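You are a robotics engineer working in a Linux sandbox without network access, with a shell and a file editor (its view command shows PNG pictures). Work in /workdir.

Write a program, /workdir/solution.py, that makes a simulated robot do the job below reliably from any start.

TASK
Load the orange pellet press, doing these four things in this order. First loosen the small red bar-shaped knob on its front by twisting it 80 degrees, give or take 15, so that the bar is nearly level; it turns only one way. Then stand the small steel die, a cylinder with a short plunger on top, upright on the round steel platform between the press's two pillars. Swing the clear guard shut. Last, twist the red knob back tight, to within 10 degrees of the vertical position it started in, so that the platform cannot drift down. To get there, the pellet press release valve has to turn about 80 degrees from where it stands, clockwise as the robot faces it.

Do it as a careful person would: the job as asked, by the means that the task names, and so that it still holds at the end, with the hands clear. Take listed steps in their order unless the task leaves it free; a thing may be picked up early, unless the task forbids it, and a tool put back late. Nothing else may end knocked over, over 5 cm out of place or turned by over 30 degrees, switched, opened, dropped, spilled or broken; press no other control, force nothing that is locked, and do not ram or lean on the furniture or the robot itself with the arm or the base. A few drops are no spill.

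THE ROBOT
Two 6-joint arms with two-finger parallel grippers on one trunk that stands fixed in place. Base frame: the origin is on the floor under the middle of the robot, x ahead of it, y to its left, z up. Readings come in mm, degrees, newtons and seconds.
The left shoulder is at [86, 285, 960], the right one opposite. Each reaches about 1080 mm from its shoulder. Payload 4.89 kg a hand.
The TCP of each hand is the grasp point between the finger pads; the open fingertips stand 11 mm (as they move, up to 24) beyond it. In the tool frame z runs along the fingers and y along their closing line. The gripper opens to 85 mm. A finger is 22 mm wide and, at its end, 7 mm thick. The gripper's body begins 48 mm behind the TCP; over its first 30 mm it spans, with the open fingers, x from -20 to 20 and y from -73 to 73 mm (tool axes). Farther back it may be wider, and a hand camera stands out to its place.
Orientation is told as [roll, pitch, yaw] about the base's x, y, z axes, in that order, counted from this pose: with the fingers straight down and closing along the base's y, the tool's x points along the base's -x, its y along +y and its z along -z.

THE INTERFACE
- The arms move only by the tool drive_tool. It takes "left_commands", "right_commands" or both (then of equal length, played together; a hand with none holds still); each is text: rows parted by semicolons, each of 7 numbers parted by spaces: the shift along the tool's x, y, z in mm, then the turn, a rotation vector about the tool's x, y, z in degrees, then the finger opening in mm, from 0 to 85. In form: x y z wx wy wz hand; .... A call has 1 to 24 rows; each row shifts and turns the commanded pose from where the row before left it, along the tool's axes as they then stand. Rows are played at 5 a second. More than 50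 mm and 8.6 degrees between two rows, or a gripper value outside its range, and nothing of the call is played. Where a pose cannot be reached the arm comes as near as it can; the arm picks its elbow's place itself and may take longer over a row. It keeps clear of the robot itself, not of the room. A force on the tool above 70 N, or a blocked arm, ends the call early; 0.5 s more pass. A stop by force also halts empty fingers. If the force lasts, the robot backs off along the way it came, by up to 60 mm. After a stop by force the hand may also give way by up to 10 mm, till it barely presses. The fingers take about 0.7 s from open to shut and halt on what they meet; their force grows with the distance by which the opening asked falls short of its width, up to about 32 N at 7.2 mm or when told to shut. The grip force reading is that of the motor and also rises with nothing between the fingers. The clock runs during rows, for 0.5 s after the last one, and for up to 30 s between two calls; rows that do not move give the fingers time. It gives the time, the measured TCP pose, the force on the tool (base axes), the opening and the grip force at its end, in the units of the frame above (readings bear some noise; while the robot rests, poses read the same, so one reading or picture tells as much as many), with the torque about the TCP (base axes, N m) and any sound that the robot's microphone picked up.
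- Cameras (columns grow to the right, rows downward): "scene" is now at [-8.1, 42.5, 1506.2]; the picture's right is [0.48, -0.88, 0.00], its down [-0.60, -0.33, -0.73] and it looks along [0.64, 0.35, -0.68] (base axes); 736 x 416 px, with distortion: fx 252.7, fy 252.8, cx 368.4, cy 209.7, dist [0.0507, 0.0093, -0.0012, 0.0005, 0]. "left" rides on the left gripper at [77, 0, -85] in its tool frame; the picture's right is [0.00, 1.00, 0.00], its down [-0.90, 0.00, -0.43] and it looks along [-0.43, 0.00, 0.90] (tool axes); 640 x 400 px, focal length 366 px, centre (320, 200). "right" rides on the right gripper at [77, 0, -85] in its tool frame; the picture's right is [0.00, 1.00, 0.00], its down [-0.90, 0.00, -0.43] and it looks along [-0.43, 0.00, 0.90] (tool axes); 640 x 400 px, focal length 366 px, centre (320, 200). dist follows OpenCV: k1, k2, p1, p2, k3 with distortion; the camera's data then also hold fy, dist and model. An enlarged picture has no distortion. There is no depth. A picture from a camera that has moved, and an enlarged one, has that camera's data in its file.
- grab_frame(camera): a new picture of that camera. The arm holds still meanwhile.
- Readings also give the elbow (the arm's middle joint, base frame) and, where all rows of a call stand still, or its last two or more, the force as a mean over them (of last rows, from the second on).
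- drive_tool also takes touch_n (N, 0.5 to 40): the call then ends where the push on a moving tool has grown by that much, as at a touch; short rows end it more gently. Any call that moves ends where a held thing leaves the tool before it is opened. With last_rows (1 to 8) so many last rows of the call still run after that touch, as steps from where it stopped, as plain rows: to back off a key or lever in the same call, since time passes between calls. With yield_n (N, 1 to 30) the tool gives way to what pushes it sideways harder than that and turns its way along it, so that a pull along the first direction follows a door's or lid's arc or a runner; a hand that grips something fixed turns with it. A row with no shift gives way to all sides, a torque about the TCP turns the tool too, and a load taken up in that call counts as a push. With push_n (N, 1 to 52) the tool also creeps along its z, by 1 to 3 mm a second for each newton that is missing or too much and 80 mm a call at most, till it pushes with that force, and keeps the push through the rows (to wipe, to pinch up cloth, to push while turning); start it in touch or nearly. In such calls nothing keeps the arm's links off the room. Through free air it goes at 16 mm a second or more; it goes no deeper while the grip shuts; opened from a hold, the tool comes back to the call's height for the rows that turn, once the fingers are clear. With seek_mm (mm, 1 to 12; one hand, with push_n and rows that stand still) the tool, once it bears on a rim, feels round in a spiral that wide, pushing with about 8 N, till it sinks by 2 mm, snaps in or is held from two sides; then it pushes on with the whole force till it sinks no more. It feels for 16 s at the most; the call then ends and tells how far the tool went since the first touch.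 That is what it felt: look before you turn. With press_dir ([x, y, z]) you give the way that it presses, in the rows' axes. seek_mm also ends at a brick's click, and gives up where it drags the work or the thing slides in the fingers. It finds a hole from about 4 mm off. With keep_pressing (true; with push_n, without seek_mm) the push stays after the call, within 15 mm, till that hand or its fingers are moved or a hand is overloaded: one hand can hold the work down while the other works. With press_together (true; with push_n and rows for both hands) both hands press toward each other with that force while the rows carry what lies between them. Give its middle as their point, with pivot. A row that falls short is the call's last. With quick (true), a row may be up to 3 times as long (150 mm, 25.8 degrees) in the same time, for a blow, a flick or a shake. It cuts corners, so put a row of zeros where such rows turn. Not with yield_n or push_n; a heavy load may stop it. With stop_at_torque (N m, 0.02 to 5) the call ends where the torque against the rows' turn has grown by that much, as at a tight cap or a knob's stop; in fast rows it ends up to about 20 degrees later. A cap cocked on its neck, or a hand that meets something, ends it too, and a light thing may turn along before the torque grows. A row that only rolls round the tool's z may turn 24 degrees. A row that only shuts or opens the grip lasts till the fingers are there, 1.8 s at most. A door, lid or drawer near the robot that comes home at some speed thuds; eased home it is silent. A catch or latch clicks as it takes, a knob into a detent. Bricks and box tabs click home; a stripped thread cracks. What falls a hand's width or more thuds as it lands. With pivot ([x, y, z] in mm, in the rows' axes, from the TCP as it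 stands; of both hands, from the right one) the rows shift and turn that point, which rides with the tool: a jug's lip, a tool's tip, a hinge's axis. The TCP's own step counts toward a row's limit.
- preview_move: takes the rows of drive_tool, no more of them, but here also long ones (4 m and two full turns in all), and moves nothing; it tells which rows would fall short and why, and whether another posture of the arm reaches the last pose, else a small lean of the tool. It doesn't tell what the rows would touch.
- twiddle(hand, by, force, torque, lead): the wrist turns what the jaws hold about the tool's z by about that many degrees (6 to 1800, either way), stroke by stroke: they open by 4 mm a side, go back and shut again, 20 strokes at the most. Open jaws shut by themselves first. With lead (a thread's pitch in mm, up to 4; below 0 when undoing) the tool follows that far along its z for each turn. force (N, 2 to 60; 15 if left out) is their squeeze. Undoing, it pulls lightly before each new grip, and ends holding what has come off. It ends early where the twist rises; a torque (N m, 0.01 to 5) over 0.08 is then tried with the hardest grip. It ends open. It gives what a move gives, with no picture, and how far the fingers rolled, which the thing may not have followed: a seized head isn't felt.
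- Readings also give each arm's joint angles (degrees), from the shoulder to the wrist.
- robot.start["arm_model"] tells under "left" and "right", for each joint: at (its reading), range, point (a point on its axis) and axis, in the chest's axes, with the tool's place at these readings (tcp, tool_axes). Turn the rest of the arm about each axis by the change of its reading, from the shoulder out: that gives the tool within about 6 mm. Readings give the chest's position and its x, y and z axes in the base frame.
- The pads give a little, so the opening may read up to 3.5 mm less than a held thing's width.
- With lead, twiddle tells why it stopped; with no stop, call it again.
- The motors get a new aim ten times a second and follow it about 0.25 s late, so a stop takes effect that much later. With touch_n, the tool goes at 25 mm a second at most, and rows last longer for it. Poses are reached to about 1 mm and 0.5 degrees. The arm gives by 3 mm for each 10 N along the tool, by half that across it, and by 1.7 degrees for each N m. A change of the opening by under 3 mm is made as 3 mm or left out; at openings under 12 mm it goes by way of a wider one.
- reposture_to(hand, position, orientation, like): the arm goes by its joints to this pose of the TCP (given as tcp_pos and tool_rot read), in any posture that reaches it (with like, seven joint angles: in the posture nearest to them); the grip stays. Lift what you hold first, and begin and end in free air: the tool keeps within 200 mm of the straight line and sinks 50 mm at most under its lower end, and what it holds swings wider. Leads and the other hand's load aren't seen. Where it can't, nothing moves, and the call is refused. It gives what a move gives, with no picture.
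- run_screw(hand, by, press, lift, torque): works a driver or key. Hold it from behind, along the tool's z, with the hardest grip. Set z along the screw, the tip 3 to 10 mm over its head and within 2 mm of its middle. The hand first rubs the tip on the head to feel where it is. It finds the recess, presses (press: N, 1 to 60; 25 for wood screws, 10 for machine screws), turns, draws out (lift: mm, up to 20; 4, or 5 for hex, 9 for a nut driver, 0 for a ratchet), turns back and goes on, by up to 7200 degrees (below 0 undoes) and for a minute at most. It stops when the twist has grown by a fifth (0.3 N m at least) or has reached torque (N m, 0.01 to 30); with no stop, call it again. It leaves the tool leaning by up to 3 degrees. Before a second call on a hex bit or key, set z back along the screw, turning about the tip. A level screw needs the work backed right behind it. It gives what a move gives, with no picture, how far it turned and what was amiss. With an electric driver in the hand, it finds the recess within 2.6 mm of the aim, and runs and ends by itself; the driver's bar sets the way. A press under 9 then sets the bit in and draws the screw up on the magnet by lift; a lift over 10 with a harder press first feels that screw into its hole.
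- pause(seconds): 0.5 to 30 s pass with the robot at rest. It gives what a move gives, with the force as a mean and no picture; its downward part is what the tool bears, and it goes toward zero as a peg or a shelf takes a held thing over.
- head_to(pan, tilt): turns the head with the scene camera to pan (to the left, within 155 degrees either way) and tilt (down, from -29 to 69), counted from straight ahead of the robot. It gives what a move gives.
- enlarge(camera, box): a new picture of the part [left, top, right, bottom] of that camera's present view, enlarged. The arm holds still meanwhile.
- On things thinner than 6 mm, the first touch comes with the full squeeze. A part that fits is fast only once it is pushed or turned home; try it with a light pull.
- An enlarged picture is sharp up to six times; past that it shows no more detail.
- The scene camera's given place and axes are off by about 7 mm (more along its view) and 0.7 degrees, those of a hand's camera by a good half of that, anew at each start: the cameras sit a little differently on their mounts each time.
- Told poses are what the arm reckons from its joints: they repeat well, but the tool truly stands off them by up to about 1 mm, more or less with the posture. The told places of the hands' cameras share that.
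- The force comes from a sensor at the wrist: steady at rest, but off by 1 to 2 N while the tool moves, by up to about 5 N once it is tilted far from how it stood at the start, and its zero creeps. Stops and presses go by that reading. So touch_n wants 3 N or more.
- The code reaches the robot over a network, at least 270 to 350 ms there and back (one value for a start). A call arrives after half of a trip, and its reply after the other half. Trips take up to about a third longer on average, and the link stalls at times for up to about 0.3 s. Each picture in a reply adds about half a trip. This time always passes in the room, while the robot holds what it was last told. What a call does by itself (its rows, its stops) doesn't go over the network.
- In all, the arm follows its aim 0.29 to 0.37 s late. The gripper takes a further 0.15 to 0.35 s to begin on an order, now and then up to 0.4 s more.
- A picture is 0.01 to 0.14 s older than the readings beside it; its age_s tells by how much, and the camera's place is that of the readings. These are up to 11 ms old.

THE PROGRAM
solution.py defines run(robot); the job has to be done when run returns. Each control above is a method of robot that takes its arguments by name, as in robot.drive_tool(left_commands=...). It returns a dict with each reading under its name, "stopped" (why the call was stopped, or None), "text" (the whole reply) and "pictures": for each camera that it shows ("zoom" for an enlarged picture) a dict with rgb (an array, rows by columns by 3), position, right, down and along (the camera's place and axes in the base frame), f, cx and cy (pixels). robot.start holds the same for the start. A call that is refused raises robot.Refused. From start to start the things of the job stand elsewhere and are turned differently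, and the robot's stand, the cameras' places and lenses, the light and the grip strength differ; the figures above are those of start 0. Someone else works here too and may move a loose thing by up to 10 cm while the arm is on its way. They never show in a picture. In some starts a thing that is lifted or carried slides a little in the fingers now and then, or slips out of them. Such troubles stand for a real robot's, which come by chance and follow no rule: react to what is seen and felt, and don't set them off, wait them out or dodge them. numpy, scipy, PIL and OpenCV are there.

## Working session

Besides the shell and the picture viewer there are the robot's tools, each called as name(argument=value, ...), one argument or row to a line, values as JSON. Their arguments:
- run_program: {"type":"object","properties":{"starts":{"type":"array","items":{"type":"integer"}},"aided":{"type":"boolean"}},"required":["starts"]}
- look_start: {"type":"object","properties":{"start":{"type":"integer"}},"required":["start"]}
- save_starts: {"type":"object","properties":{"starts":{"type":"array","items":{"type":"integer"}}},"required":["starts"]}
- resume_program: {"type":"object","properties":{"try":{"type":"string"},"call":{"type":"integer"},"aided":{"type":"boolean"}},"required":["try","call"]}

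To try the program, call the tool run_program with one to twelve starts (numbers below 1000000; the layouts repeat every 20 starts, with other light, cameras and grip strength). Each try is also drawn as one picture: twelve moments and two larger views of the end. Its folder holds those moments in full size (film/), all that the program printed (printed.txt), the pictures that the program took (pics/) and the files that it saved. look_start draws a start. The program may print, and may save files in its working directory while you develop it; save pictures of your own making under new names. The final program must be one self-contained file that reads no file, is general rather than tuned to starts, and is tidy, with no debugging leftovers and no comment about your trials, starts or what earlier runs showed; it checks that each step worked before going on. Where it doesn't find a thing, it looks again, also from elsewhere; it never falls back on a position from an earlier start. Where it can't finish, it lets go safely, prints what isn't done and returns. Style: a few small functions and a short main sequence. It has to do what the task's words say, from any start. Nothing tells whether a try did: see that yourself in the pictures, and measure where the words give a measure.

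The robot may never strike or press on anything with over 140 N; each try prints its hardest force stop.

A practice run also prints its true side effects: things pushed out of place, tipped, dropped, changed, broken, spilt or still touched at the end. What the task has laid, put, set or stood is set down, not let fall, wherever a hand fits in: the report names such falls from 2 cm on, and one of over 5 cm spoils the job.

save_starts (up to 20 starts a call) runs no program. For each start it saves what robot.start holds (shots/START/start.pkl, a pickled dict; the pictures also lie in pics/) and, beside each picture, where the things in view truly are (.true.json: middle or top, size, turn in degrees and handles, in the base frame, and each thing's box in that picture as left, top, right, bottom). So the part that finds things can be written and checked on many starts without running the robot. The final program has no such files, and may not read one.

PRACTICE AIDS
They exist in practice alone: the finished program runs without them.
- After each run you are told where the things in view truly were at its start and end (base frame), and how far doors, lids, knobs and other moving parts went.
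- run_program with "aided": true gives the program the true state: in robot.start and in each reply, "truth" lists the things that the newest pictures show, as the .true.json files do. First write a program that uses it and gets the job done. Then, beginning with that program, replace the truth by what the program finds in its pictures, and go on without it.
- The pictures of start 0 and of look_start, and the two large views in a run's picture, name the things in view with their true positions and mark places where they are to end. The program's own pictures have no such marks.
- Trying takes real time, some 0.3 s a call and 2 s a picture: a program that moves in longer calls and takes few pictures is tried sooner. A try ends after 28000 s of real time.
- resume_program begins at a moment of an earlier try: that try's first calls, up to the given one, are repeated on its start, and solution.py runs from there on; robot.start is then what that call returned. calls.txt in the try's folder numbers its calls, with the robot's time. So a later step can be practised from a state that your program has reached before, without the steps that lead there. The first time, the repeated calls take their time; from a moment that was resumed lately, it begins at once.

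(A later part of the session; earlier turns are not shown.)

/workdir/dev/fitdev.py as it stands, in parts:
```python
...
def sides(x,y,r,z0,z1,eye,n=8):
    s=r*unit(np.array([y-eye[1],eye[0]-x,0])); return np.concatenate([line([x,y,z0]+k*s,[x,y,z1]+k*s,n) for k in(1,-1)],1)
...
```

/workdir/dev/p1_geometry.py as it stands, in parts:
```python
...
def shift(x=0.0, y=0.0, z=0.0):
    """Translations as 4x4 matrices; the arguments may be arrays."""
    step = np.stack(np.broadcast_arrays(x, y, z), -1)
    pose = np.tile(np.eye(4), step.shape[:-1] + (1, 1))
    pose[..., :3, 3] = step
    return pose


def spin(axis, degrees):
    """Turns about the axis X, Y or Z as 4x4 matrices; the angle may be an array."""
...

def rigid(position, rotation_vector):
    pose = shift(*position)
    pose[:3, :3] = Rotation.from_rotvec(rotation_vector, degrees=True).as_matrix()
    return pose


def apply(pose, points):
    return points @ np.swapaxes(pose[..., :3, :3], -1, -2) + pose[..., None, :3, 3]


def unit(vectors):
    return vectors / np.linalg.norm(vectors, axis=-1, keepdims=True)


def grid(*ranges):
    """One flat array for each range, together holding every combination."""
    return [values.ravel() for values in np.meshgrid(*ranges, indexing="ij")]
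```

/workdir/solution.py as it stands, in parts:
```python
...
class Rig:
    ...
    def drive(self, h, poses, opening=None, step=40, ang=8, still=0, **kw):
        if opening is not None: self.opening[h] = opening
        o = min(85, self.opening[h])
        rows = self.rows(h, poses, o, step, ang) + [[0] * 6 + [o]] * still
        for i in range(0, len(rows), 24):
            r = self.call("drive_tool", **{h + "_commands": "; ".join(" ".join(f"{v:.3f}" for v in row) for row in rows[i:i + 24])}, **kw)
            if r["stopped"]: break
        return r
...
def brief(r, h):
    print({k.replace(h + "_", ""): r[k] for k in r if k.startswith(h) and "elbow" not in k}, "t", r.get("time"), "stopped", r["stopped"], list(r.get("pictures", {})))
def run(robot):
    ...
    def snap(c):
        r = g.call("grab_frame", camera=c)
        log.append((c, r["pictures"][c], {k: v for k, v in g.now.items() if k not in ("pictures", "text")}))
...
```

View /tmp/a.png

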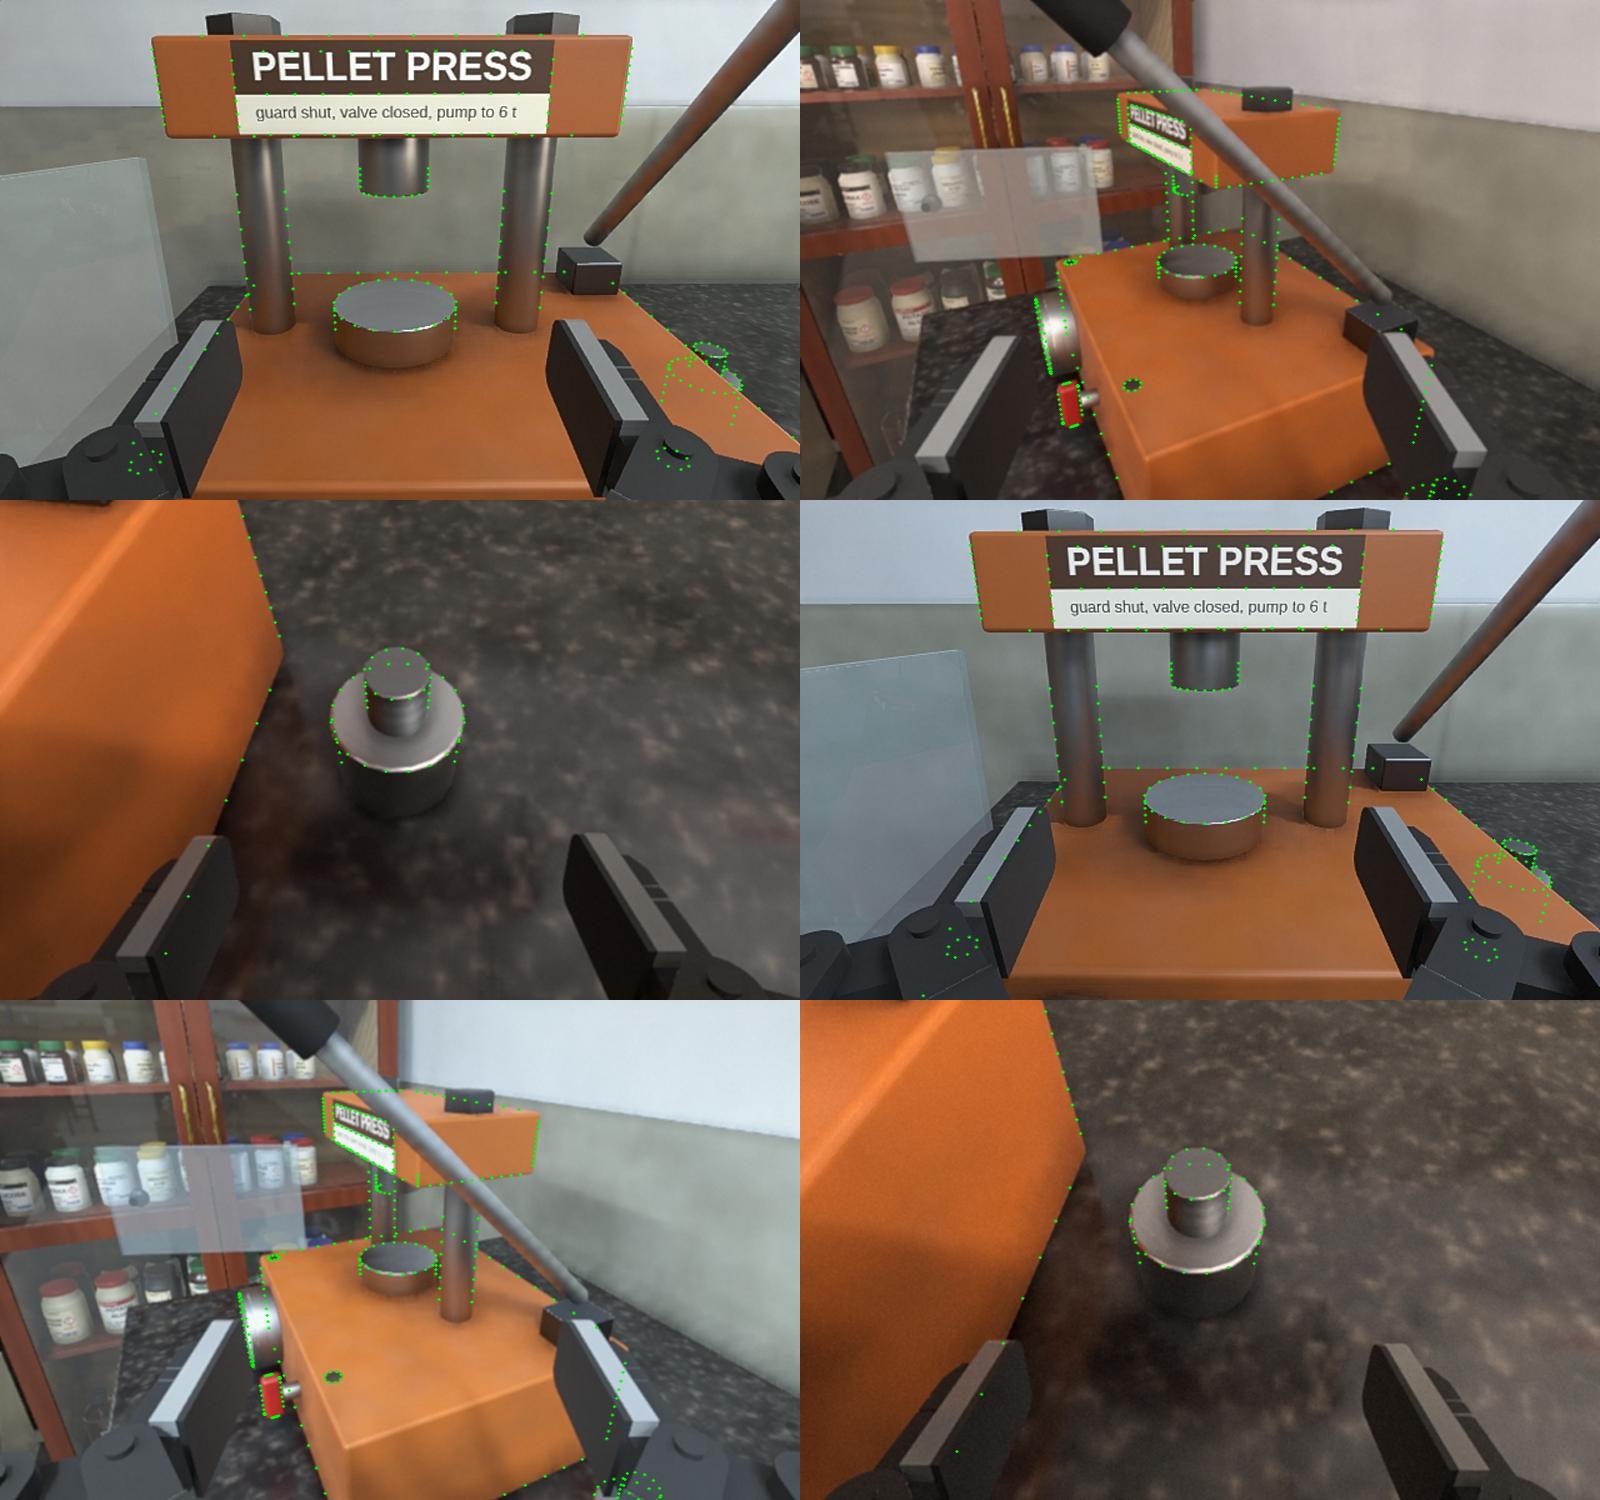

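```bash
cd /workdir/dev; cat > p0_head.py <<'EOF'
"""Load the pellet press: loosen the valve, stand the die on the platform, shut the guard, tighten the valve.

Lengths are in mm and angles in degrees. Poses are 4x4 matrices in the press frame: its origin is on
the floor under the platform, x leads into the press, y to its left and z up. The press is found in
the pictures; the sizes below describe it, the fixed furniture round it, the die and the robot.
"""
import itertools
from collections import namedtuple

import cv2
import numpy as np
from numpy.linalg import inv, norm
from scipy.spatial.transform import Rotation

X, Y, Z = 0, 1, 2
SIDE = {"left": 1, "right": -1}

BENCH_TOP, PRESS_TOP, PLATFORM_TOP = 850, 970, 998
BODY = (-130, -200, BENCH_TOP), (130, 130, PRESS_TOP)
BEAM = (-40, -120, 1110), (70, 120, 1160)
BENCH = (-320, -2500, 0), (400, 300, BENCH_TOP)
MILL = (-100, -1050, BENCH_TOP), (100, -530, 965)
VALVE_AT, VALVE_BAR = (-156, -60, 910), ((-8, -6, -22), (8, 6, 22))
HINGE_AT, GUARD_PANE = (-72, 113, 0), ((-3, -226, 975), (3, 0, 1105))
VALVE_LOOSE, VALVE_TIGHT, GUARD_OPEN = 80, 0, 110
DIE_RADIUS, DIE_HEIGHT, PLUNGER_RADIUS, PLUNGER_TOP = 28, 45, 12.5, 70


class Trouble(Exception):
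    """A step did not go as planned."""


EOF
cat > p2_arm.py <<'EOF'
# ---------------------------------------------------------------- the arms

FINGERS_DOWN = spin(Y, 180)
FINGERS_AHEAD = spin(Y, -90) @ spin(X, 180)
HAND_CAMERA = shift(77, 0, -85) @ spin(Y, -25.5)
JOINT_LOW = np.array([-167, -92, 5, -63, -167, -172])
JOINT_HIGH = np.array([167, 109, 161, 270, 167, 172])
JOINT_STEP = np.array([2.5, 2.5, 3.5, 6.0, 6.0, 7.0])
REST = np.array([-10.0, -25.0, 95.0, -30.0, -90.0, 0.0])


def aim(heading, dip):
    """The tool's axes with the fingers along a heading, dipped below level, and the camera on top."""
    return spin(Z, heading) @ spin(Y, dip) @ FINGERS_AHEAD


def link_poses(hand, joints):
    """Base-frame poses of the shoulder, upper arm, forearm, wrist and tool."""
    side, q = SIDE[hand], np.moveaxis(joints, -1, 0)
    shoulder = shift(60, 420 * side, 960) @ spin(Z, -side * q[0])
    upper = shoulder @ spin(Y, q[1])
    fore = upper @ shift(z=425) @ spin(Y, q[2])
    wrist = fore @ shift(0, -134 * side, 392) @ spin(Y, -q[3])
    tool = wrist @ shift(x=100) @ spin(X, side * (q[4] - 90)) @ spin(Z, side * q[5]) @ shift(z=-242) @ FINGERS_DOWN
    return shoulder, upper, fore, wrist, tool


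def solve_joints(hand, flip, pose):
    """Joint angles for base-frame tool poses, with the wrist flipped to +1 or -1; NaN where out of reach."""
    side, along = SIDE[hand], pose[..., :3, 2]
    centre = pose[..., :3, 3] - 242 * along - [60, 420 * side, 960]
    with np.errstate(invalid="ignore", divide="ignore"):
        heading = np.arctan2(centre[..., 1], centre[..., 0]) + side * np.arcsin(134 / norm(centre[..., :2], axis=-1))
        to_plane = spin(Z, -np.degrees(heading))[..., :3, :3]
        centre, along, tool_x = (np.einsum("...ij,...j", to_plane, v) for v in (centre, along, pose[..., :3, 0]))
        pitch = np.arctan2(-flip * along[..., 0], -flip * along[..., 2])
        link = np.stack([np.cos(pitch), 0 * pitch, -np.sin(pitch)], -1)
        out, _, up = np.moveaxis(centre - 100 * link, -1, 0)
        elbow = np.arccos((out ** 2 + up ** 2 - 425 ** 2 - 392 ** 2) / (2 * 425 * 392))
        lift = np.arctan2(out, up) - np.arctan2(392 * np.sin(elbow), 425 + 392 * np.cos(elbow))
        bend = flip * np.arccos(np.clip(-side * along[..., 1], -1, 1))
        roll = np.arctan2(side * (tool_x * np.cross(along, link)).sum(-1), -(tool_x * link).sum(-1))
        joints = np.degrees(np.stack([-side * heading, lift, elbow, lift + elbow - pitch, bend, roll], -1))
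        joints[..., 3] = (joints[..., 3] + 76) % 360 - 76
    return joints


def fingertip(opening):
    """How far the fingertips stand beyond the TCP."""
    return np.sqrt(57.15 ** 2 - (opening / 2 - 4.8) ** 2) - 32.5


def arm_balls(hand, joints, opening):
    """Balls (x, y, z, radius) in the base frame that cover the shoulder and upper arm, the forearm, and the rest."""
    inward, half, tip = -SIDE[hand], opening / 2, fingertip(opening)
    finger = [(7, half + 3.5, tip - 4, 4), (6, half + 6, tip - 25, 7), (6, half + 22, tip - 46, 9),
              (6, 54 + opening / 9, -63 - opening / 5.5, 9)]
    links = (
        [(0, 0, -110, 75), (0, 0, 10, 70), (0, 70 * inward, 0, 70)],
        [(0, 140 * inward, z, 72 if z in (0, 425) else 58) for z in np.linspace(0, 425, 7)],
        [(0, 0, 0, 68), (0, 70 * inward, 0, 68), (0, -20 * inward, 392, 47), (0, 70 * inward, 392, 45)]
        + [(0, 7 * inward, z, 46) for z in np.linspace(80, 392, 8)],
        [(x, 0, 0, 47) for x in (-22, 40)],
        [(0, 0, z, 44) for z in (-264, -225)] + [(0, 0, z, 39) for z in (-185, -150, -115)]
        + [(0, 0, -70, 25), (80, 0, -92, 20)] + [(-50, y, z, 6) for y in (-10, 10) for z in (-80, -108)]
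        + [(i * x, j * y, z, r) for x, y, z, r in finger for i in (1, -1) for j in (1, -1)])
    balls = []
    for pose, link in zip(link_poses(hand, joints), map(np.array, links)):
        centres = apply(pose, link[:, :3])
        balls.append(np.concatenate([centres, np.broadcast_to(link[:, 3:], centres.shape[:-1] + (1,))], -1))
    return np.concatenate(balls[:2], -2), balls[2], np.concatenate(balls[3:], -2)


def gaps_to_balls(balls, others):
    a, b = balls[..., :3], others[..., :3]
    squared = (a * a).sum(-1)[..., :, None] + (b * b).sum(-1)[..., None, :] - 2 * a @ np.swapaxes(b, -1, -2)
    return (np.sqrt(np.abs(squared)) - others[..., None, :, 3]).min(-1) - balls[..., 3]


def gaps_to_boxes(balls, boxes):
    """Each ball's gap to the nearest of the boxes (pose, low corner, high corner)."""
    centres, nearest = balls[..., :3].reshape(-1, 3).T.astype(np.float32), np.inf
    for pose, low, high in boxes:
        into = inv(pose @ shift(*np.add(low, high) / 2)).astype(np.float32)
        outside = np.abs(into[:3, :3] @ centres + into[:3, 3:]) - np.subtract(high, low, dtype=np.float32)[:, None] / 2
        nearest = np.minimum(nearest, norm(np.maximum(outside, 0), axis=0) + np.minimum(outside.max(0), 0))
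    return nearest.reshape(balls.shape[:-1]) - balls[..., 3]


# ---------------------------------------------------------------- the robot and what it knows

TRUNK = [(np.eye(4), (-130, -600, 740), (165, 600, 797)), (np.eye(4), (-120, -30, 797), (-20, 30, 1450)),
         (np.eye(4), (-130, -110, 1430), (50, 110, 1620))]
FIXTURES = [(np.eye(4), low, high) for low, high in (
    BENCH, BODY, MILL,
    (BEAM[0], (70, 120, 1176)),                      # beam with its nuts
    ((4, 74, 970), (36, 106, 1110)),                 # pillars
    ((4, -106, 970), (36, -74, 1110)),
    ((-42, -42, 970), (42, 42, PLATFORM_TOP)),       # platform
    ((-22, -22, 1075), (22, 22, 1110)),              # anvil
    ((-165, 14, 866), (-130, 106, 958)),             # gauge
    ((-120, -1050, 850), (130, -800, 1010)),         # the mill's motor
    ((380, -2500, 0), (500, 1200, 2500)),            # wall
    ((180, -700, 1500), (400, 300, 2000)),           # shelf
    ((-700, 700, 0), (400, 1200, 2000)),             # cabinet
)] + [(shift(90, -170, 1015) @ spin(Y, -47), (-17, -17, -20), (17, 17, 385))]    # pump lever


def valve_pose(angle):
    return shift(*VALVE_AT) @ spin(X, angle)


def guard_pose(angle):
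    return shift(*HINGE_AT) @ spin(Z, -angle)


class Cell:
    """The robot, its latest readings, and what it has found out about the bench."""

    def __init__(self, robot):
        self.robot, self.now = robot, dict(robot.start)
        self.opening = dict.fromkeys(SIDE, 85.0)
        self.press = {}                 # camera or hand -> the press in the base frame, as it sees it
        self.mount = {}                 # camera -> how it truly sits, counted from its told pose
        self.things = {}                # name -> box of something that can move
        self.rng = np.random.default_rng(0)

    def call(self, control, **arguments):
        try:
            reply = getattr(self.robot, control)(**arguments)
        except self.robot.Refused as refusal:
            raise Trouble(f"{control} was refused: {refusal}") from refusal
        self.now.update(reply)
        return reply

    def joints(self, hand):
        return np.delete(self.now[f"{hand}_joint angles"], 2)

    def tool(self, hand):
        turned = Rotation.from_euler("xyz", self.now[f"{hand}_tool_rot"], degrees=True).as_rotvec(degrees=True)
        return inv(self.press[hand]) @ rigid(self.now[f"{hand}_tcp_pos"], turned) @ FINGERS_DOWN

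    def force(self, hand):
        return self.press[hand][:3, :3].T @ self.now[f"{hand}_contact_force"]

    def drive(self, hand, poses, step=45.0, turn=8.0, still=0, **options):
        """Move the tool straight through the poses; returns why it was stopped, or None."""
        rows, here = [], self.tool(hand)
        for there in poses:
            change = inv(here) @ there
            twist = Rotation.from_matrix(change[:3, :3]).as_rotvec(degrees=True)
            count = int(max(norm(change[:3, 3]) / step, norm(twist) / turn)) + 1
            for done in range(count):
                rows.append([*Rotation.from_rotvec(-twist * done / count, degrees=True).apply(change[:3, 3] / count),
                             *twist / count])
            here = there
        rows = [" ".join(f"{v:.3f}" for v in (*row, self.opening[hand])) for row in rows + [[0] * 6] * still]
        for first in range(0, len(rows), 24):
            commands = {f"{hand}_commands": ";".join(rows[first:first + 24])}
            stopped = self.call("drive_tool", **commands, **options)["stopped"]
            if stopped:
                return stopped
        return None

    def move(self, hand, poses, **options):
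        """Like drive, for moves that must not be stopped."""
        stopped = self.drive(hand, poses, **options)
        if stopped:
            raise Trouble(f"the {hand} hand was stopped: {stopped}")

    def grip(self, hand, opening):
        """Set the fingers; returns their width."""
        self.opening[hand] = opening
        self.drive(hand, [], still=3)
        return self.now[f"{hand}_grip_width"]

    def risk(self, hand, joints, opening, skip=(), load=None):
        """How near the postures come to any obstacle or limit: about 0 in the clear, over BLOCKED in touch.

        Things named in skip don't count; load is a ball, in the tool's frame, that the hand carries.
        """
        valid = ((joints > JOINT_LOW) & (joints < JOINT_HIGH)).all(-1)
        risk, joints = np.full(valid.shape, 10 * BLOCKED), joints[valid]
        if not len(joints):
            return risk
        upper, fore, lower = arm_balls(hand, joints, opening)
        if load is not None:
            centre = apply(link_poses(hand, joints)[-1], load[None, :3])
            lower = np.concatenate([lower, np.insert(centre, 3, load[3], -1)], -2)
        moving = np.concatenate([upper[:, 5:], fore, lower], -2)
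        other = "left" if hand == "right" else "right"
        boxes = FIXTURES + [box for name, box in self.things.items() if name not in skip]
        gaps = np.concatenate([
            gaps_to_boxes(moving, TRUNK + [(self.press[hand] @ pose, *size) for pose, *size in boxes]),
            gaps_to_balls(moving, np.concatenate(arm_balls(other, self.joints(other), 85))) - 20,
            gaps_to_balls(lower, upper) - 10,
            gaps_to_balls(lower[:, 7:], fore) - 10], -1)
        least = gaps.min(-1)
        risk[valid] = (np.exp(-np.maximum(gaps, 0) / 10).sum(-1) + np.exp(-joints[:, 2] / 10)
                       + np.where(least < 1, BLOCKED - least + 1, 0))
        return risk


# ---------------------------------------------------------------- planning

BLOCKED = 100.0
Plan = namedtuple("Plan", "cost hand flip index joints")


def path_costs(cell, hand, flip, paths, opening, skip=()):
    """The joints along each of the paths (options x poses) and its cost, which is BLOCKED or more if it won't do."""
    joints = solve_joints(hand, flip, cell.press[hand] @ paths)
    smooth = (np.abs(np.diff(joints, axis=1)) < 45).all((1, 2)) & np.isfinite(joints).all((1, 2))
    cost = np.full(len(paths), 10 * BLOCKED)
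    q = joints[smooth]
    near_singular = np.exp(-(90 - np.abs(np.abs(q[..., 4]) - 90)) / 8) * 8
    far = np.abs(q[:, 0] - cell.joints(hand)).max(-1) / 500
    cost[smooth] = (cell.risk(hand, q, opening, skip) + near_singular).max(1) + far
    return joints, cost


def choose(cell, paths, opening, bias=0.0, hands=tuple(SIDE), skip=()):
    """The hand, wrist flip and path with the most room."""
    plans = []
    for hand, flip in itertools.product(hands, (-1, 1)):
        joints, cost = path_costs(cell, hand, flip, paths, opening, skip)
        index = np.argmin(cost + bias)
        plans.append(Plan((cost + bias)[index], hand, flip, index, joints[index]))
    best = min(plans)
    if best.cost >= BLOCKED:
        raise Trouble("no hand has room to get there")
    return best


def route(rng, corners, step, risk_of):
    """Bend a line of corners until it is clear; returns states along it, at most about a step apart."""
    def trace(corners):
        return np.concatenate([corners[:1]] + [np.linspace(a, b, int(norm((b - a) / step)) + 2)[1:]
                                               for a, b in zip(corners, corners[1:])])

    def cost_of(corners):
        risks = risk_of(trace(corners))
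        return risks.sum() + 0.03 * len(risks), risks.max()

    enough = risk_of(corners[[0, -1]]).max() + 0.2
    cost, worst = cost_of(corners)
    for attempt in range(1200):
        if worst <= min(enough, BLOCKED) or (attempt > 300 and worst < BLOCKED):
            break
        bent = corners.copy()
        chosen = rng.random((len(corners) - 2, 1)) < 0.7
        bent[1:-1] += chosen * step * rng.normal(size=(rng.choice([1, len(chosen)]), len(step))) * rng.choice([1, 3, 8])
        new_cost, new_worst = cost_of(bent)
        if new_cost < cost:
            corners, cost, worst = bent, new_cost, new_worst
    if worst >= BLOCKED:
        raise Trouble("no clear way was found")
    return trace(corners)


def travel(cell, hand, goal):
    """Bring the empty hand to the joint angles, round whatever is in the way."""
    for _ in range(3):
        start = cell.joints(hand)
        if np.abs(start - goal).max() < 1.5:
            return
        way = route(cell.rng, np.linspace(start, goal, 4), JOINT_STEP,
                    lambda joints: cell.risk(hand, joints, cell.opening[hand]))
        cell.move(hand, inv(cell.press[hand]) @ link_poses(hand, way[1:])[-1])
        if np.abs(cell.joints(hand) - goal).max() < 6:
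            return
    raise Trouble(f"the {hand} arm does not get where it should")


def rest(cell, but=None):
    for hand in sorted(set(SIDE) - {but}, reverse=True):
        travel(cell, hand, REST)


EOF
cat > p3_vision.py <<'EOF'
# ---------------------------------------------------------------- outlines
# An outline is an array (2, points, 3): points on visible edges, and the same a little farther along the edge.

def join(*outlines):
    return np.concatenate(outlines, 1)


def line(start, end, count=10):
    points = np.linspace(start, end, count + 2)[1:-1]
    return np.stack([points, points + unit(np.subtract(end, start))])


def ring(centre, radius, count, axis=Z, arc=(0, 360)):
    angles = np.radians(np.linspace(*arc, count, endpoint=False) + [[0], [2]])[..., None]
    return centre + radius * (np.cos(angles) * np.eye(3)[(axis + 1) % 3] + np.sin(angles) * np.eye(3)[(axis + 2) % 3])


def post_outline(x, y, radius, low, high, eye, count):
    side = radius * unit(np.array([y - eye[1], eye[0] - x, 0]))
    return join(*(line([x, y, low] + k * side, [x, y, high] + k * side, count) for k in (1, -1)))


def box_outline(corners, rounding, eye, spacing):
    """The silhouette of a box with rounded edges."""
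    corners, lines = np.array(corners, float), []
    inner = corners + [[rounding], [-rounding]]
    facing = np.array([eye < corners[0], eye > corners[1]])
    for axis, i, j in itertools.product((X, Y, Z), (0, 1), (0, 1)):
        p, q = (axis + 1) % 3, (axis + 2) % 3
        if facing[i, p] != facing[j, q]:
            ends = inner.copy()
            ends[:, p], ends[:, q] = inner[i, p], inner[j, q]
            out = unit(np.cross(ends[1] - ends[0], eye - ends[0]))
            out *= rounding * np.sign(out[p] * (2 * i - 1) + out[q] * (2 * j - 1))
            lines.append(line(*(ends + out), int(norm(ends[1] - ends[0]) / spacing)))
    return join(*lines)


def press_outline(eye):
    return join(box_outline(BODY, 5, eye, 16), box_outline(BEAM, 3, eye, 14), ring((-163, 60, 912), 42, 30, X),
                *(line((-40.5, -80, z), (-40.5, 80, z)) for z in (1112, 1132)),
                *(line((-40.5, y, 1112), (-40.5, y, 1158), 6) for y in (-80, 80)),
                *(post_outline(20, y, 16, PRESS_TOP, 1070, eye, 7) for y in (-90, 90)),
                *(ring((-115, y, PRESS_TOP), 7, 6) for y in (-130, 115)),
                ring((0, 0, PLATFORM_TOP), 42, 20))


def die_outline(eye):
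    """The upright die as seen from an eye that lies toward -x of it."""
    return join(ring((0, 0, DIE_HEIGHT - 0.6), DIE_RADIUS - 0.4, 28, arc=(35, 335)),
                ring((0, 0, PLUNGER_TOP - 0.4), PLUNGER_RADIUS - 0.2, 16),
                ring((0, 0, 0), DIE_RADIUS, 8, arc=(110, 270)),
                post_outline(0, 0, DIE_RADIUS, 0, DIE_HEIGHT, eye, 5),
                post_outline(0, 0, PLUNGER_RADIUS, DIE_HEIGHT, PLUNGER_TOP, eye, 4))


# ---------------------------------------------------------------- pictures

class Picture:
    def __init__(self, camera, data):
        self.camera, self.rgb, self.focal = camera, data["rgb"], data["f"]
        self.centre = np.array([data["cx"], data["cy"]]) - 0.5
        self.told = np.eye(4)
        self.told[:3] = np.column_stack([data[key] for key in ("right", "down", "along", "position")])
        self.levels = np.sqrt(self.rgb.astype(np.float32) + 4)
        self.pose = self.told

    def place(self, press, mount):
        """Put the camera into the press frame."""
        self.pose = inv(press) @ self.told @ mount
        return self

    @property
    def eye(self):
        return self.pose[:3, 3]

    def project(self, points):
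        local = apply(inv(self.pose), points)
        return self.centre + self.focal * local[..., :2] / np.maximum(local[..., 2:], 1)

    def shows(self, points):
        pixels = self.project(points)
        return ((pixels > 0) & (pixels < self.rgb.shape[1::-1])).all(-1)

    def blobs(self, hues, saturation, height):
        """Patches of a colour as (area, centre), both on a level plane at the height, largest first."""
        hsv = cv2.cvtColor(cv2.GaussianBlur(self.rgb, (0, 0), 1), cv2.COLOR_RGB2HSV)
        mask = cv2.inRange(hsv, (hues[0], saturation, 35), (hues[1], 255, 255))
        _, _, stats, centres = cv2.connectedComponentsWithStats(cv2.morphologyEx(mask, cv2.MORPH_OPEN, np.ones((3, 3))))
        found = []
        for area, pixel in zip(stats[1:, cv2.CC_STAT_AREA], centres[1:]):
            ray = self.pose[:3, :3] @ [*(pixel - self.centre) / self.focal, 1]
            depth = (height - self.eye[2]) / min(ray[2], -1e-3)
            found.append((area * (depth / self.focal) ** 2, self.eye + depth * ray))
        return sorted(found, key=lambda blob: -blob[0])

    def gradients(self, blur):
        smooth = cv2.GaussianBlur(self.levels, (0, 0), blur)
        return cv2.Sobel(smooth, -1, 1, 0) * blur / 8, cv2.Sobel(smooth, -1, 0, 1) * blur / 8

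    def match(self, outline, poses, blur):
        """For each pose, how well the outline lies along edges of the picture, from about 0 to 1; blur is in mm."""
        distance = np.median(norm(apply(poses, outline[0, :1])[:, 0] - self.eye, axis=-1))
        gx, gy = self.gradients(max(0.8, blur * self.focal / distance))
        power = (gx * gx + gy * gy).sum(-1) + 0.3 ** 2
        field = np.dstack([(gy * gy - gx * gx).sum(-1) / power, -2 * (gx * gy).sum(-1) / power])
        scores = []
        for batch in np.array_split(poses, len(poses) // 2000 + 1):
            points, onward = (self.project(apply(batch, part)).astype(np.float32) for part in outline)
            dx, dy = np.moveaxis(onward - points, -1, 0)
            edge = cv2.remap(field, points, None, cv2.INTER_LINEAR)
            scores.append(((edge[..., 0] * (dx * dx - dy * dy) + edge[..., 1] * 2 * dx * dy)
                           / (dx * dx + dy * dy + 1e-9)).mean(-1))
        return np.concatenate(scores)

    def nearest_edges(self, pixels, reach):
        """For a projected outline: the strongest edge within reach across it, the way across, and a weight."""
        along = unit(pixels[1] - pixels[0] + 1e-9)
        across, offsets = along[:, ::-1] * [1, -1], np.linspace(-reach, reach, 49)
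        places = (pixels[0][:, None] + offsets[:, None] * across[:, None]).astype(np.float32)
        slope = np.stack([cv2.remap(g, places, None, cv2.INTER_CUBIC) for g in self.gradients(1.0)], -1)
        strength = (norm(np.einsum("nkcd,nd->nkc", slope, across), axis=-1)
                    - norm(np.einsum("nkcd,nd->nkc", slope, along), axis=-1))
        best = np.argmax(strength * np.exp(-(offsets / reach) ** 2 / 4), 1)
        each = np.arange(len(best))
        return places[each, best], across, np.clip(2 * strength[each, best], 0, 1) * (best % 48 > 0)


def refine(pictures, project, spread, reaches):
    """The small corrections, expected within spread, that put project(picture, corrections) onto the edges."""
    spread = np.array(spread, float)
    fit = np.zeros(len(spread))
    for reach in reaches:
        rows, misses = [np.diag(1 / spread)], [fit / spread]
        for picture in pictures:
            edges, across, weight = picture.nearest_edges(project(picture, fit), reach)
            miss, *nudged = (((project(picture, fit + nudge)[0] - edges) * across).sum(1)
                             for nudge in [0, *np.eye(len(fit)) * 0.01])
            weight = np.sqrt(weight / (1 + (3 * miss / reach) ** 2))
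            rows.append(((nudged - miss) / 0.01 * weight).T)
            misses.append(miss * weight)
        fit -= np.linalg.lstsq(np.vstack(rows), np.concatenate(misses), rcond=None)[0]
    return fit


def take(cell, camera, box=None):
    """A new picture, placed in the press frame as well as that is known."""
    reply = cell.call("enlarge", camera=camera, box=box) if box else cell.call("grab_frame", camera=camera)
    picture = Picture(camera, reply["pictures"]["zoom" if box else camera])
    return picture.place(cell.press.get(camera, np.eye(4)), cell.mount.get(camera, np.eye(4)))


def head_view(cell, point, width):
    """Turn the head to a point of the base frame and enlarge a stretch this wide there."""
    ahead, left, up = point - np.array([-20, 0, 1520])
    cell.call("head_to", pan=float(np.degrees(np.arctan2(left, ahead))),
              tilt=float(np.clip(np.degrees(np.arctan2(-up, np.hypot(ahead, left))), -25, 65)))
    lens = cell.robot.start["pictures"]["scene"]
    rows, columns = lens["rgb"].shape[:2]
    share = min(0.9, width * lens["f"] / norm([ahead, left, up]) / columns)
    return take(cell, "scene", [int(size * (1 + k * share) / 2) for k in (-1, 1) for size in (columns, rows)])


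def hand_view(cell, hands, target, distances, headings, dips, roll=0):
    """Bring a hand's camera to the best of these viewpoints round the target and take a picture."""
    distance, heading, dip, turn = grid(distances, headings, dips, sorted({roll, -roll}))
    cameras = shift(*target) @ aim(heading, dip) @ spin(Z, turn) @ shift(z=-distance) @ spin(Y, -4)
    bias = np.abs(heading - np.mean(headings)) / 200 + np.abs(dip - np.mean(dips)) / 200
    plan = choose(cell, (cameras @ inv(HAND_CAMERA))[:, None], 85, bias, hands)
    rest(cell, but=plan.hand)
    travel(cell, plan.hand, plan.joints[0])
    if cell.opening[plan.hand] < 70:
        cell.grip(plan.hand, 85)
    return take(cell, plan.hand)


# ---------------------------------------------------------------- finding things

def fit_press(cell, pictures, guess, span, yaws):
    """Fit the press near a guess, and the camera's seat on its mount; returns whether the pictures bear it out."""
    camera, first, found = pictures[0].camera, pictures[0], []
    steps = np.arange(-span, span + 1, 4)
    for yaw in yaws:
        first.place(guess @ spin(Z, yaw), np.eye(4))
        poses = shift(*grid(steps, steps))
        scores = first.match(press_outline(first.eye)[:, ::2], poses, 3)
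        found.append((scores.max(), guess @ spin(Z, yaw) @ poses[scores.argmax()]))
    guess = max(found, key=lambda entry: entry[0])[1]
    outlines = {picture: press_outline(picture.place(guess, np.eye(4)).eye) for picture in pictures}

    def poses_of(fit):
        return guess @ rigid([*fit[:2], 0], [0, 0, fit[2]]), rigid(fit[3:6], fit[6:])

    def project(picture, fit):
        return picture.place(*poses_of(fit)).project(outlines[picture])

    seat = [7] * 3 + [0.7] * 3 if camera == "scene" else [4] * 3 + [0.4] * 3
    press, mount = poses_of(refine(pictures, project, [20, 20, 2] + seat, (14, 12, 10, 8, 6, 5, 4, 3, 3)))
    score = min(picture.place(press, mount).match(outlines[picture], np.eye(4)[None], 1)[0] for picture in pictures)
    if score < 0.3:
        return False
    cell.press[camera], cell.mount[camera] = press, mount
    for hand in set(SIDE) - set(cell.mount):
        cell.press[hand] = press
    return True


def find_press(cell):
    """Find the orange press with the head, looking round if need be."""
    for pan in (None, 0, 45, -45, 90, -90):
        if pan is not None:
            cell.call("head_to", pan=pan, tilt=35)
        for area, point in take(cell, "scene").blobs((8, 22), 130, 960)[:4]:
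            if area < 8000 or norm(point[:2]) > 1600:
                continue
            guess = shift(*point[:2]) @ spin(Z, np.degrees(np.arctan2(point[1], point[0]))) @ shift(60, 35)
            if fit_press(cell, [head_view(cell, point + [0, 0, 30], 1000)], guess, 100, np.arange(-66, 67, 3)):
                cell.things["valve"] = valve_pose(0), (-10, -24, -24), (26, 24, 24)
                note_guard(cell, GUARD_OPEN)
                return
    raise Trouble("the press was not found")


def survey(cell, hand):
    """Before a hand's first work, fix the press and its camera's seat from two pictures, rolled against each other."""
    if hand in cell.mount:
        return
    for distances, dips in (((400, 460), (24, 32, 40)), ((480, 540), (35, 45, 55))):
        pictures = [hand_view(cell, [hand], (-80, -30, 1010), distances, np.arange(-60, 61, 10), dips, roll)
                    for roll in (0, 75)]
        if fit_press(cell, pictures, cell.press[hand], 48, np.arange(-4, 5, 2)):
            return
    raise Trouble(f"the {hand} camera does not make out the press")


def note_guard(cell, angle):
    cell.things["guard"] = guard_pose(angle), (-28, -230, 975), (5, 0, 1105)


def note_jar(cell, picture):
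    """Keep the arms off the green-lidded jar, if the picture shows it on the bench."""
    for area, point in picture.blobs((45, 90), 90, BENCH_TOP + 115):
        if area > 1500 and BENCH[0][0] < point[0] < 300 and -1000 < point[1] < BENCH[1][1]:
            cell.things["jar"] = shift(*point[:2], BENCH_TOP), (-46, -46, 0), (46, 46, 120)
            return


def read_angle(picture, pose_of, angles, corners, rounding, spacing, least):
    """The angle at which a box that turns on a hinge best fits the picture, or None if it is not seen."""
    scores = []
    for angle in angles:
        outline = box_outline(corners, rounding, (inv(pose_of(angle)) @ picture.pose)[:3, 3], spacing)
        scores.append(picture.match(outline, pose_of(angle)[None], 0.5)[0])
    return angles[np.argmax(scores)] if max(scores) > least else None


def ground(x, y):
    """The height of what a die would stand on; NaN where none can stand."""
    def over(box, margin):
        return (np.abs(x - (box[0][0] + box[1][0]) / 2) < (box[1][0] - box[0][0]) / 2 + margin) & (
            np.abs(y - (box[0][1] + box[1][1]) / 2) < (box[1][1] - box[0][1]) / 2 + margin)

    return np.select([np.hypot(x, y) < 45, over(BODY, 3), over(BODY, 15) | over(MILL, 5), over(BENCH, 0)],
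                     [PLATFORM_TOP, PRESS_TOP, np.nan, BENCH_TOP], np.nan)


def locate_die(picture, places, spread):
    """The foot of the upright die, at or near the best of these places, or None if it is not there."""
    places = places[picture.shows(places + [0, 0, DIE_HEIGHT])]
    if not len(places):
        return None
    sight = places - picture.eye
    poses = shift(*places.T) @ spin(Z, np.degrees(np.arctan2(sight[:, 1], sight[:, 0])))
    pose = poses[picture.match(die_outline([-1000, 0]), poses, 1.3).argmax()]
    outline = die_outline((inv(pose) @ picture.pose)[:3, 3])
    reach = max(2, 3 * picture.focal / norm(pose[:3, 3] - picture.eye))
    pose = pose @ shift(*refine([picture], lambda _, fit: picture.project(apply(pose @ shift(*fit), outline)),
                                spread, reach * np.array([1, 1, 0.7, 0.5])))
    score = picture.match(outline, pose[None], 1.0)[0]
    return pose[:3, 3] if score > 0.3 else None


def standing_die(picture, around=(0, -300), span=600):
    steps = np.arange(-span, span + 1, 2.5)
    x, y = grid(around[0] + steps, around[1] + steps)
    places = np.column_stack([x, y, ground(x, y)])
    return locate_die(picture, places[np.isfinite(places[:, 2])], (5, 5, 0.01))


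def find_die(cell):
    """Find the die from the head, else with the hands' cameras from several sides."""
    rest(cell)
    for target in ((-50, -340, 880), (-100, -40, 930), (-100, -650, 880)):
        picture = head_view(cell, apply(cell.press["scene"], np.array([target]))[0], 800)
        note_jar(cell, picture)
        die = standing_die(picture)
        if die is not None:
            return die
    for target in ((-100, -400, 880), (100, -370, 880), (-200, -100, 880), (-60, 0, 1020), (-150, 180, 880)):
        try:
            dips = (15, 25, 35) if target[2] > PRESS_TOP else (45, 55, 65)
            die = standing_die(hand_view(cell, tuple(SIDE), target, (350, 420, 500), np.arange(-60, 61, 15), dips))
        except Trouble:
            continue
        if die is not None:
            return die
    raise Trouble("the die was not found")


EOF
cat > p4_steps.py <<'EOF'
# ---------------------------------------------------------------- the valve

def valve_path(angles, lean, slant, roll):
    """Tool poses that hold the bar at these angles.

    The hand leans along the bar, and slants down a little so that the fingers' links clear the bench.
    """
    lean, slant, roll = (np.asarray(value)[..., None] for value in (lean, slant, roll))
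    return (shift(*VALVE_AT) @ spin(Y, slant) @ spin(X, angles) @ aim(0, lean - slant) @ spin(Z, roll)
            @ shift(z=11 - fingertip(12)))


def read_valve(picture):
    return read_angle(picture, valve_pose, np.arange(-10, 101, 1), VALVE_BAR, 4, 2, 0.35)


def twist_valve(cell, start, goal):
    """Grip the bar, turn it and let go; returns the angle that it is then seen at."""
    lean, slant, roll = grid((10, 20, 30, 40, 50, 60), (4, 7, 10), (0, 180))
    arcs = valve_path(np.linspace(start, goal, 9), lean, slant, roll)
    paths = np.concatenate([arcs[:, :1] @ shift(z=[-70, -35]), arcs, arcs[:, -1:] @ shift(z=[-35, -70])], 1)
    plan = choose(cell, paths, 30, lean / 40, skip=["valve"])
    hand, path = plan.hand, paths[plan.index]
    survey(cell, hand)
    rest(cell, but=hand)
    travel(cell, hand, solve_joints(hand, plan.flip, cell.press[hand] @ path[0]))
    cell.grip(hand, 30)
    try:
        cell.move(hand, [path[0], path[2] @ shift(z=-25)], step=20)
        cell.move(hand, [path[2]], step=5, touch_n=8)
        width = cell.grip(hand, 0)
        if not 7 < width < 20:
            raise Trouble(f"the fingers shut to {width} mm, not on the valve's bar")
        cell.move(hand, cell.tool(hand) @ inv(path[2]) @ path[3:-2], turn=4)
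    finally:
        cell.grip(hand, 30)
        cell.drive(hand, [cell.tool(hand) @ shift(z=-70)], step=20)
    return read_valve(take(cell, hand))


def look_at_valve(cell):
    for dips in ((25, 35), (45, 55)):
        angle = read_valve(hand_view(cell, surveyed(cell), VALVE_AT, (250, 320, 400), np.arange(-40, 41, 10), dips))
        if angle is not None:
            return angle
    raise Trouble("the valve's bar is not seen")


def surveyed(cell):
    return [hand for hand in SIDE if hand in cell.mount] or list(SIDE)


def set_valve(cell, goal, tolerance):
    angle = cell.valve
    for _ in range(4):
        if angle is None:
            angle = look_at_valve(cell)
        if abs(angle - goal) <= tolerance:
            cell.valve = angle
            return
        try:
            angle = twist_valve(cell, angle, goal)
        except Trouble as trouble:
            print(f"Trying the valve again: {trouble}")
            angle = None
    raise Trouble("the valve does not get to its angle")


# ---------------------------------------------------------------- the die

HOLD = shift(z=31)                      # the TCP over the die's foot
STAND_OFF = 85
PLATFORM = np.array([0, 0, PLATFORM_TOP])
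STOPOVERS = np.array([(-88, y, PRESS_TOP) for y in (-45, -100, -155, 10)]
                     + [(-220, y, BENCH_TOP) for y in (-150, -260)] + [(-100, -300, BENCH_TOP)])


def holding(place, heading, dip):
    return shift(*np.moveaxis(place, -1, 0)) @ HOLD @ spin(Z, heading) @ shift(x=-3) @ aim(0, dip)


def clear_of(place):
    """Where the die's foot is in the free, just before it goes to the place or after it has left it."""
    return place + ([-88, 0, 14] if place[2] > PRESS_TOP + 10 else [0, 0, 34 if place[2] > BENCH_TOP + 10 else 25])


def grips_at(cell, place, hand, flip, dips, headings):
    """The cost of each dip and heading for taking or leaving the die at the place."""
    dip, heading = grid(dips, headings)
    held = holding(place, heading, dip)[:, None]
    paths = np.concatenate([held @ shift(z=[-STAND_OFF, -40, 0]), holding(clear_of(place), heading, dip)[:, None]], 1)
    cost = path_costs(cell, hand, flip, paths, 80, skip=["die"])[1]
    if place[2] > PRESS_TOP + 10:
        cost += np.abs(heading) / 60
    return cost.reshape(len(dips), -1)


def carry_way(cell, hand, flip, dip, start, end):
    """Tool poses that carry the upright die, low over the bench, between two states (x, y, z, heading)."""
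    def poses(states):
        return holding(states[..., :3], states[..., 3], dip)

    def risk_of(states):
        joints = solve_joints(hand, flip, cell.press[hand] @ poses(states))
        risk = cell.risk(hand, joints, 56, skip=["die"], load=load)
        if len(states) > 2:
            risk[1:] += BLOCKED * (np.abs(np.diff(joints, axis=0)).max(-1) > 20)
        return risk + BLOCKED * (states[:, 0] < BENCH[0][0] + 60)

    load = np.append((inv(holding(np.zeros(3), 0, dip)) @ [0, 0, 28, 1])[:3], 36)
    beside = np.linspace(start, end, 30)
    beside = beside[max(0, np.argmax(gaps_to_boxes(beside * [1, 1, 0, 0] + [0, 0, 900, 60], FIXTURES[1:2]) < 0) - 1)]
    corners = np.array([start, [*beside[:2], start[2], beside[3]], [*beside[:2], end[2], beside[3]], end])
    return poses(route(cell.rng, corners, np.array([20, 20, 20, 5.0]), risk_of))


Carry = namedtuple("Carry", "hand flip dip headings target way")


def plan_carry(cell, die):
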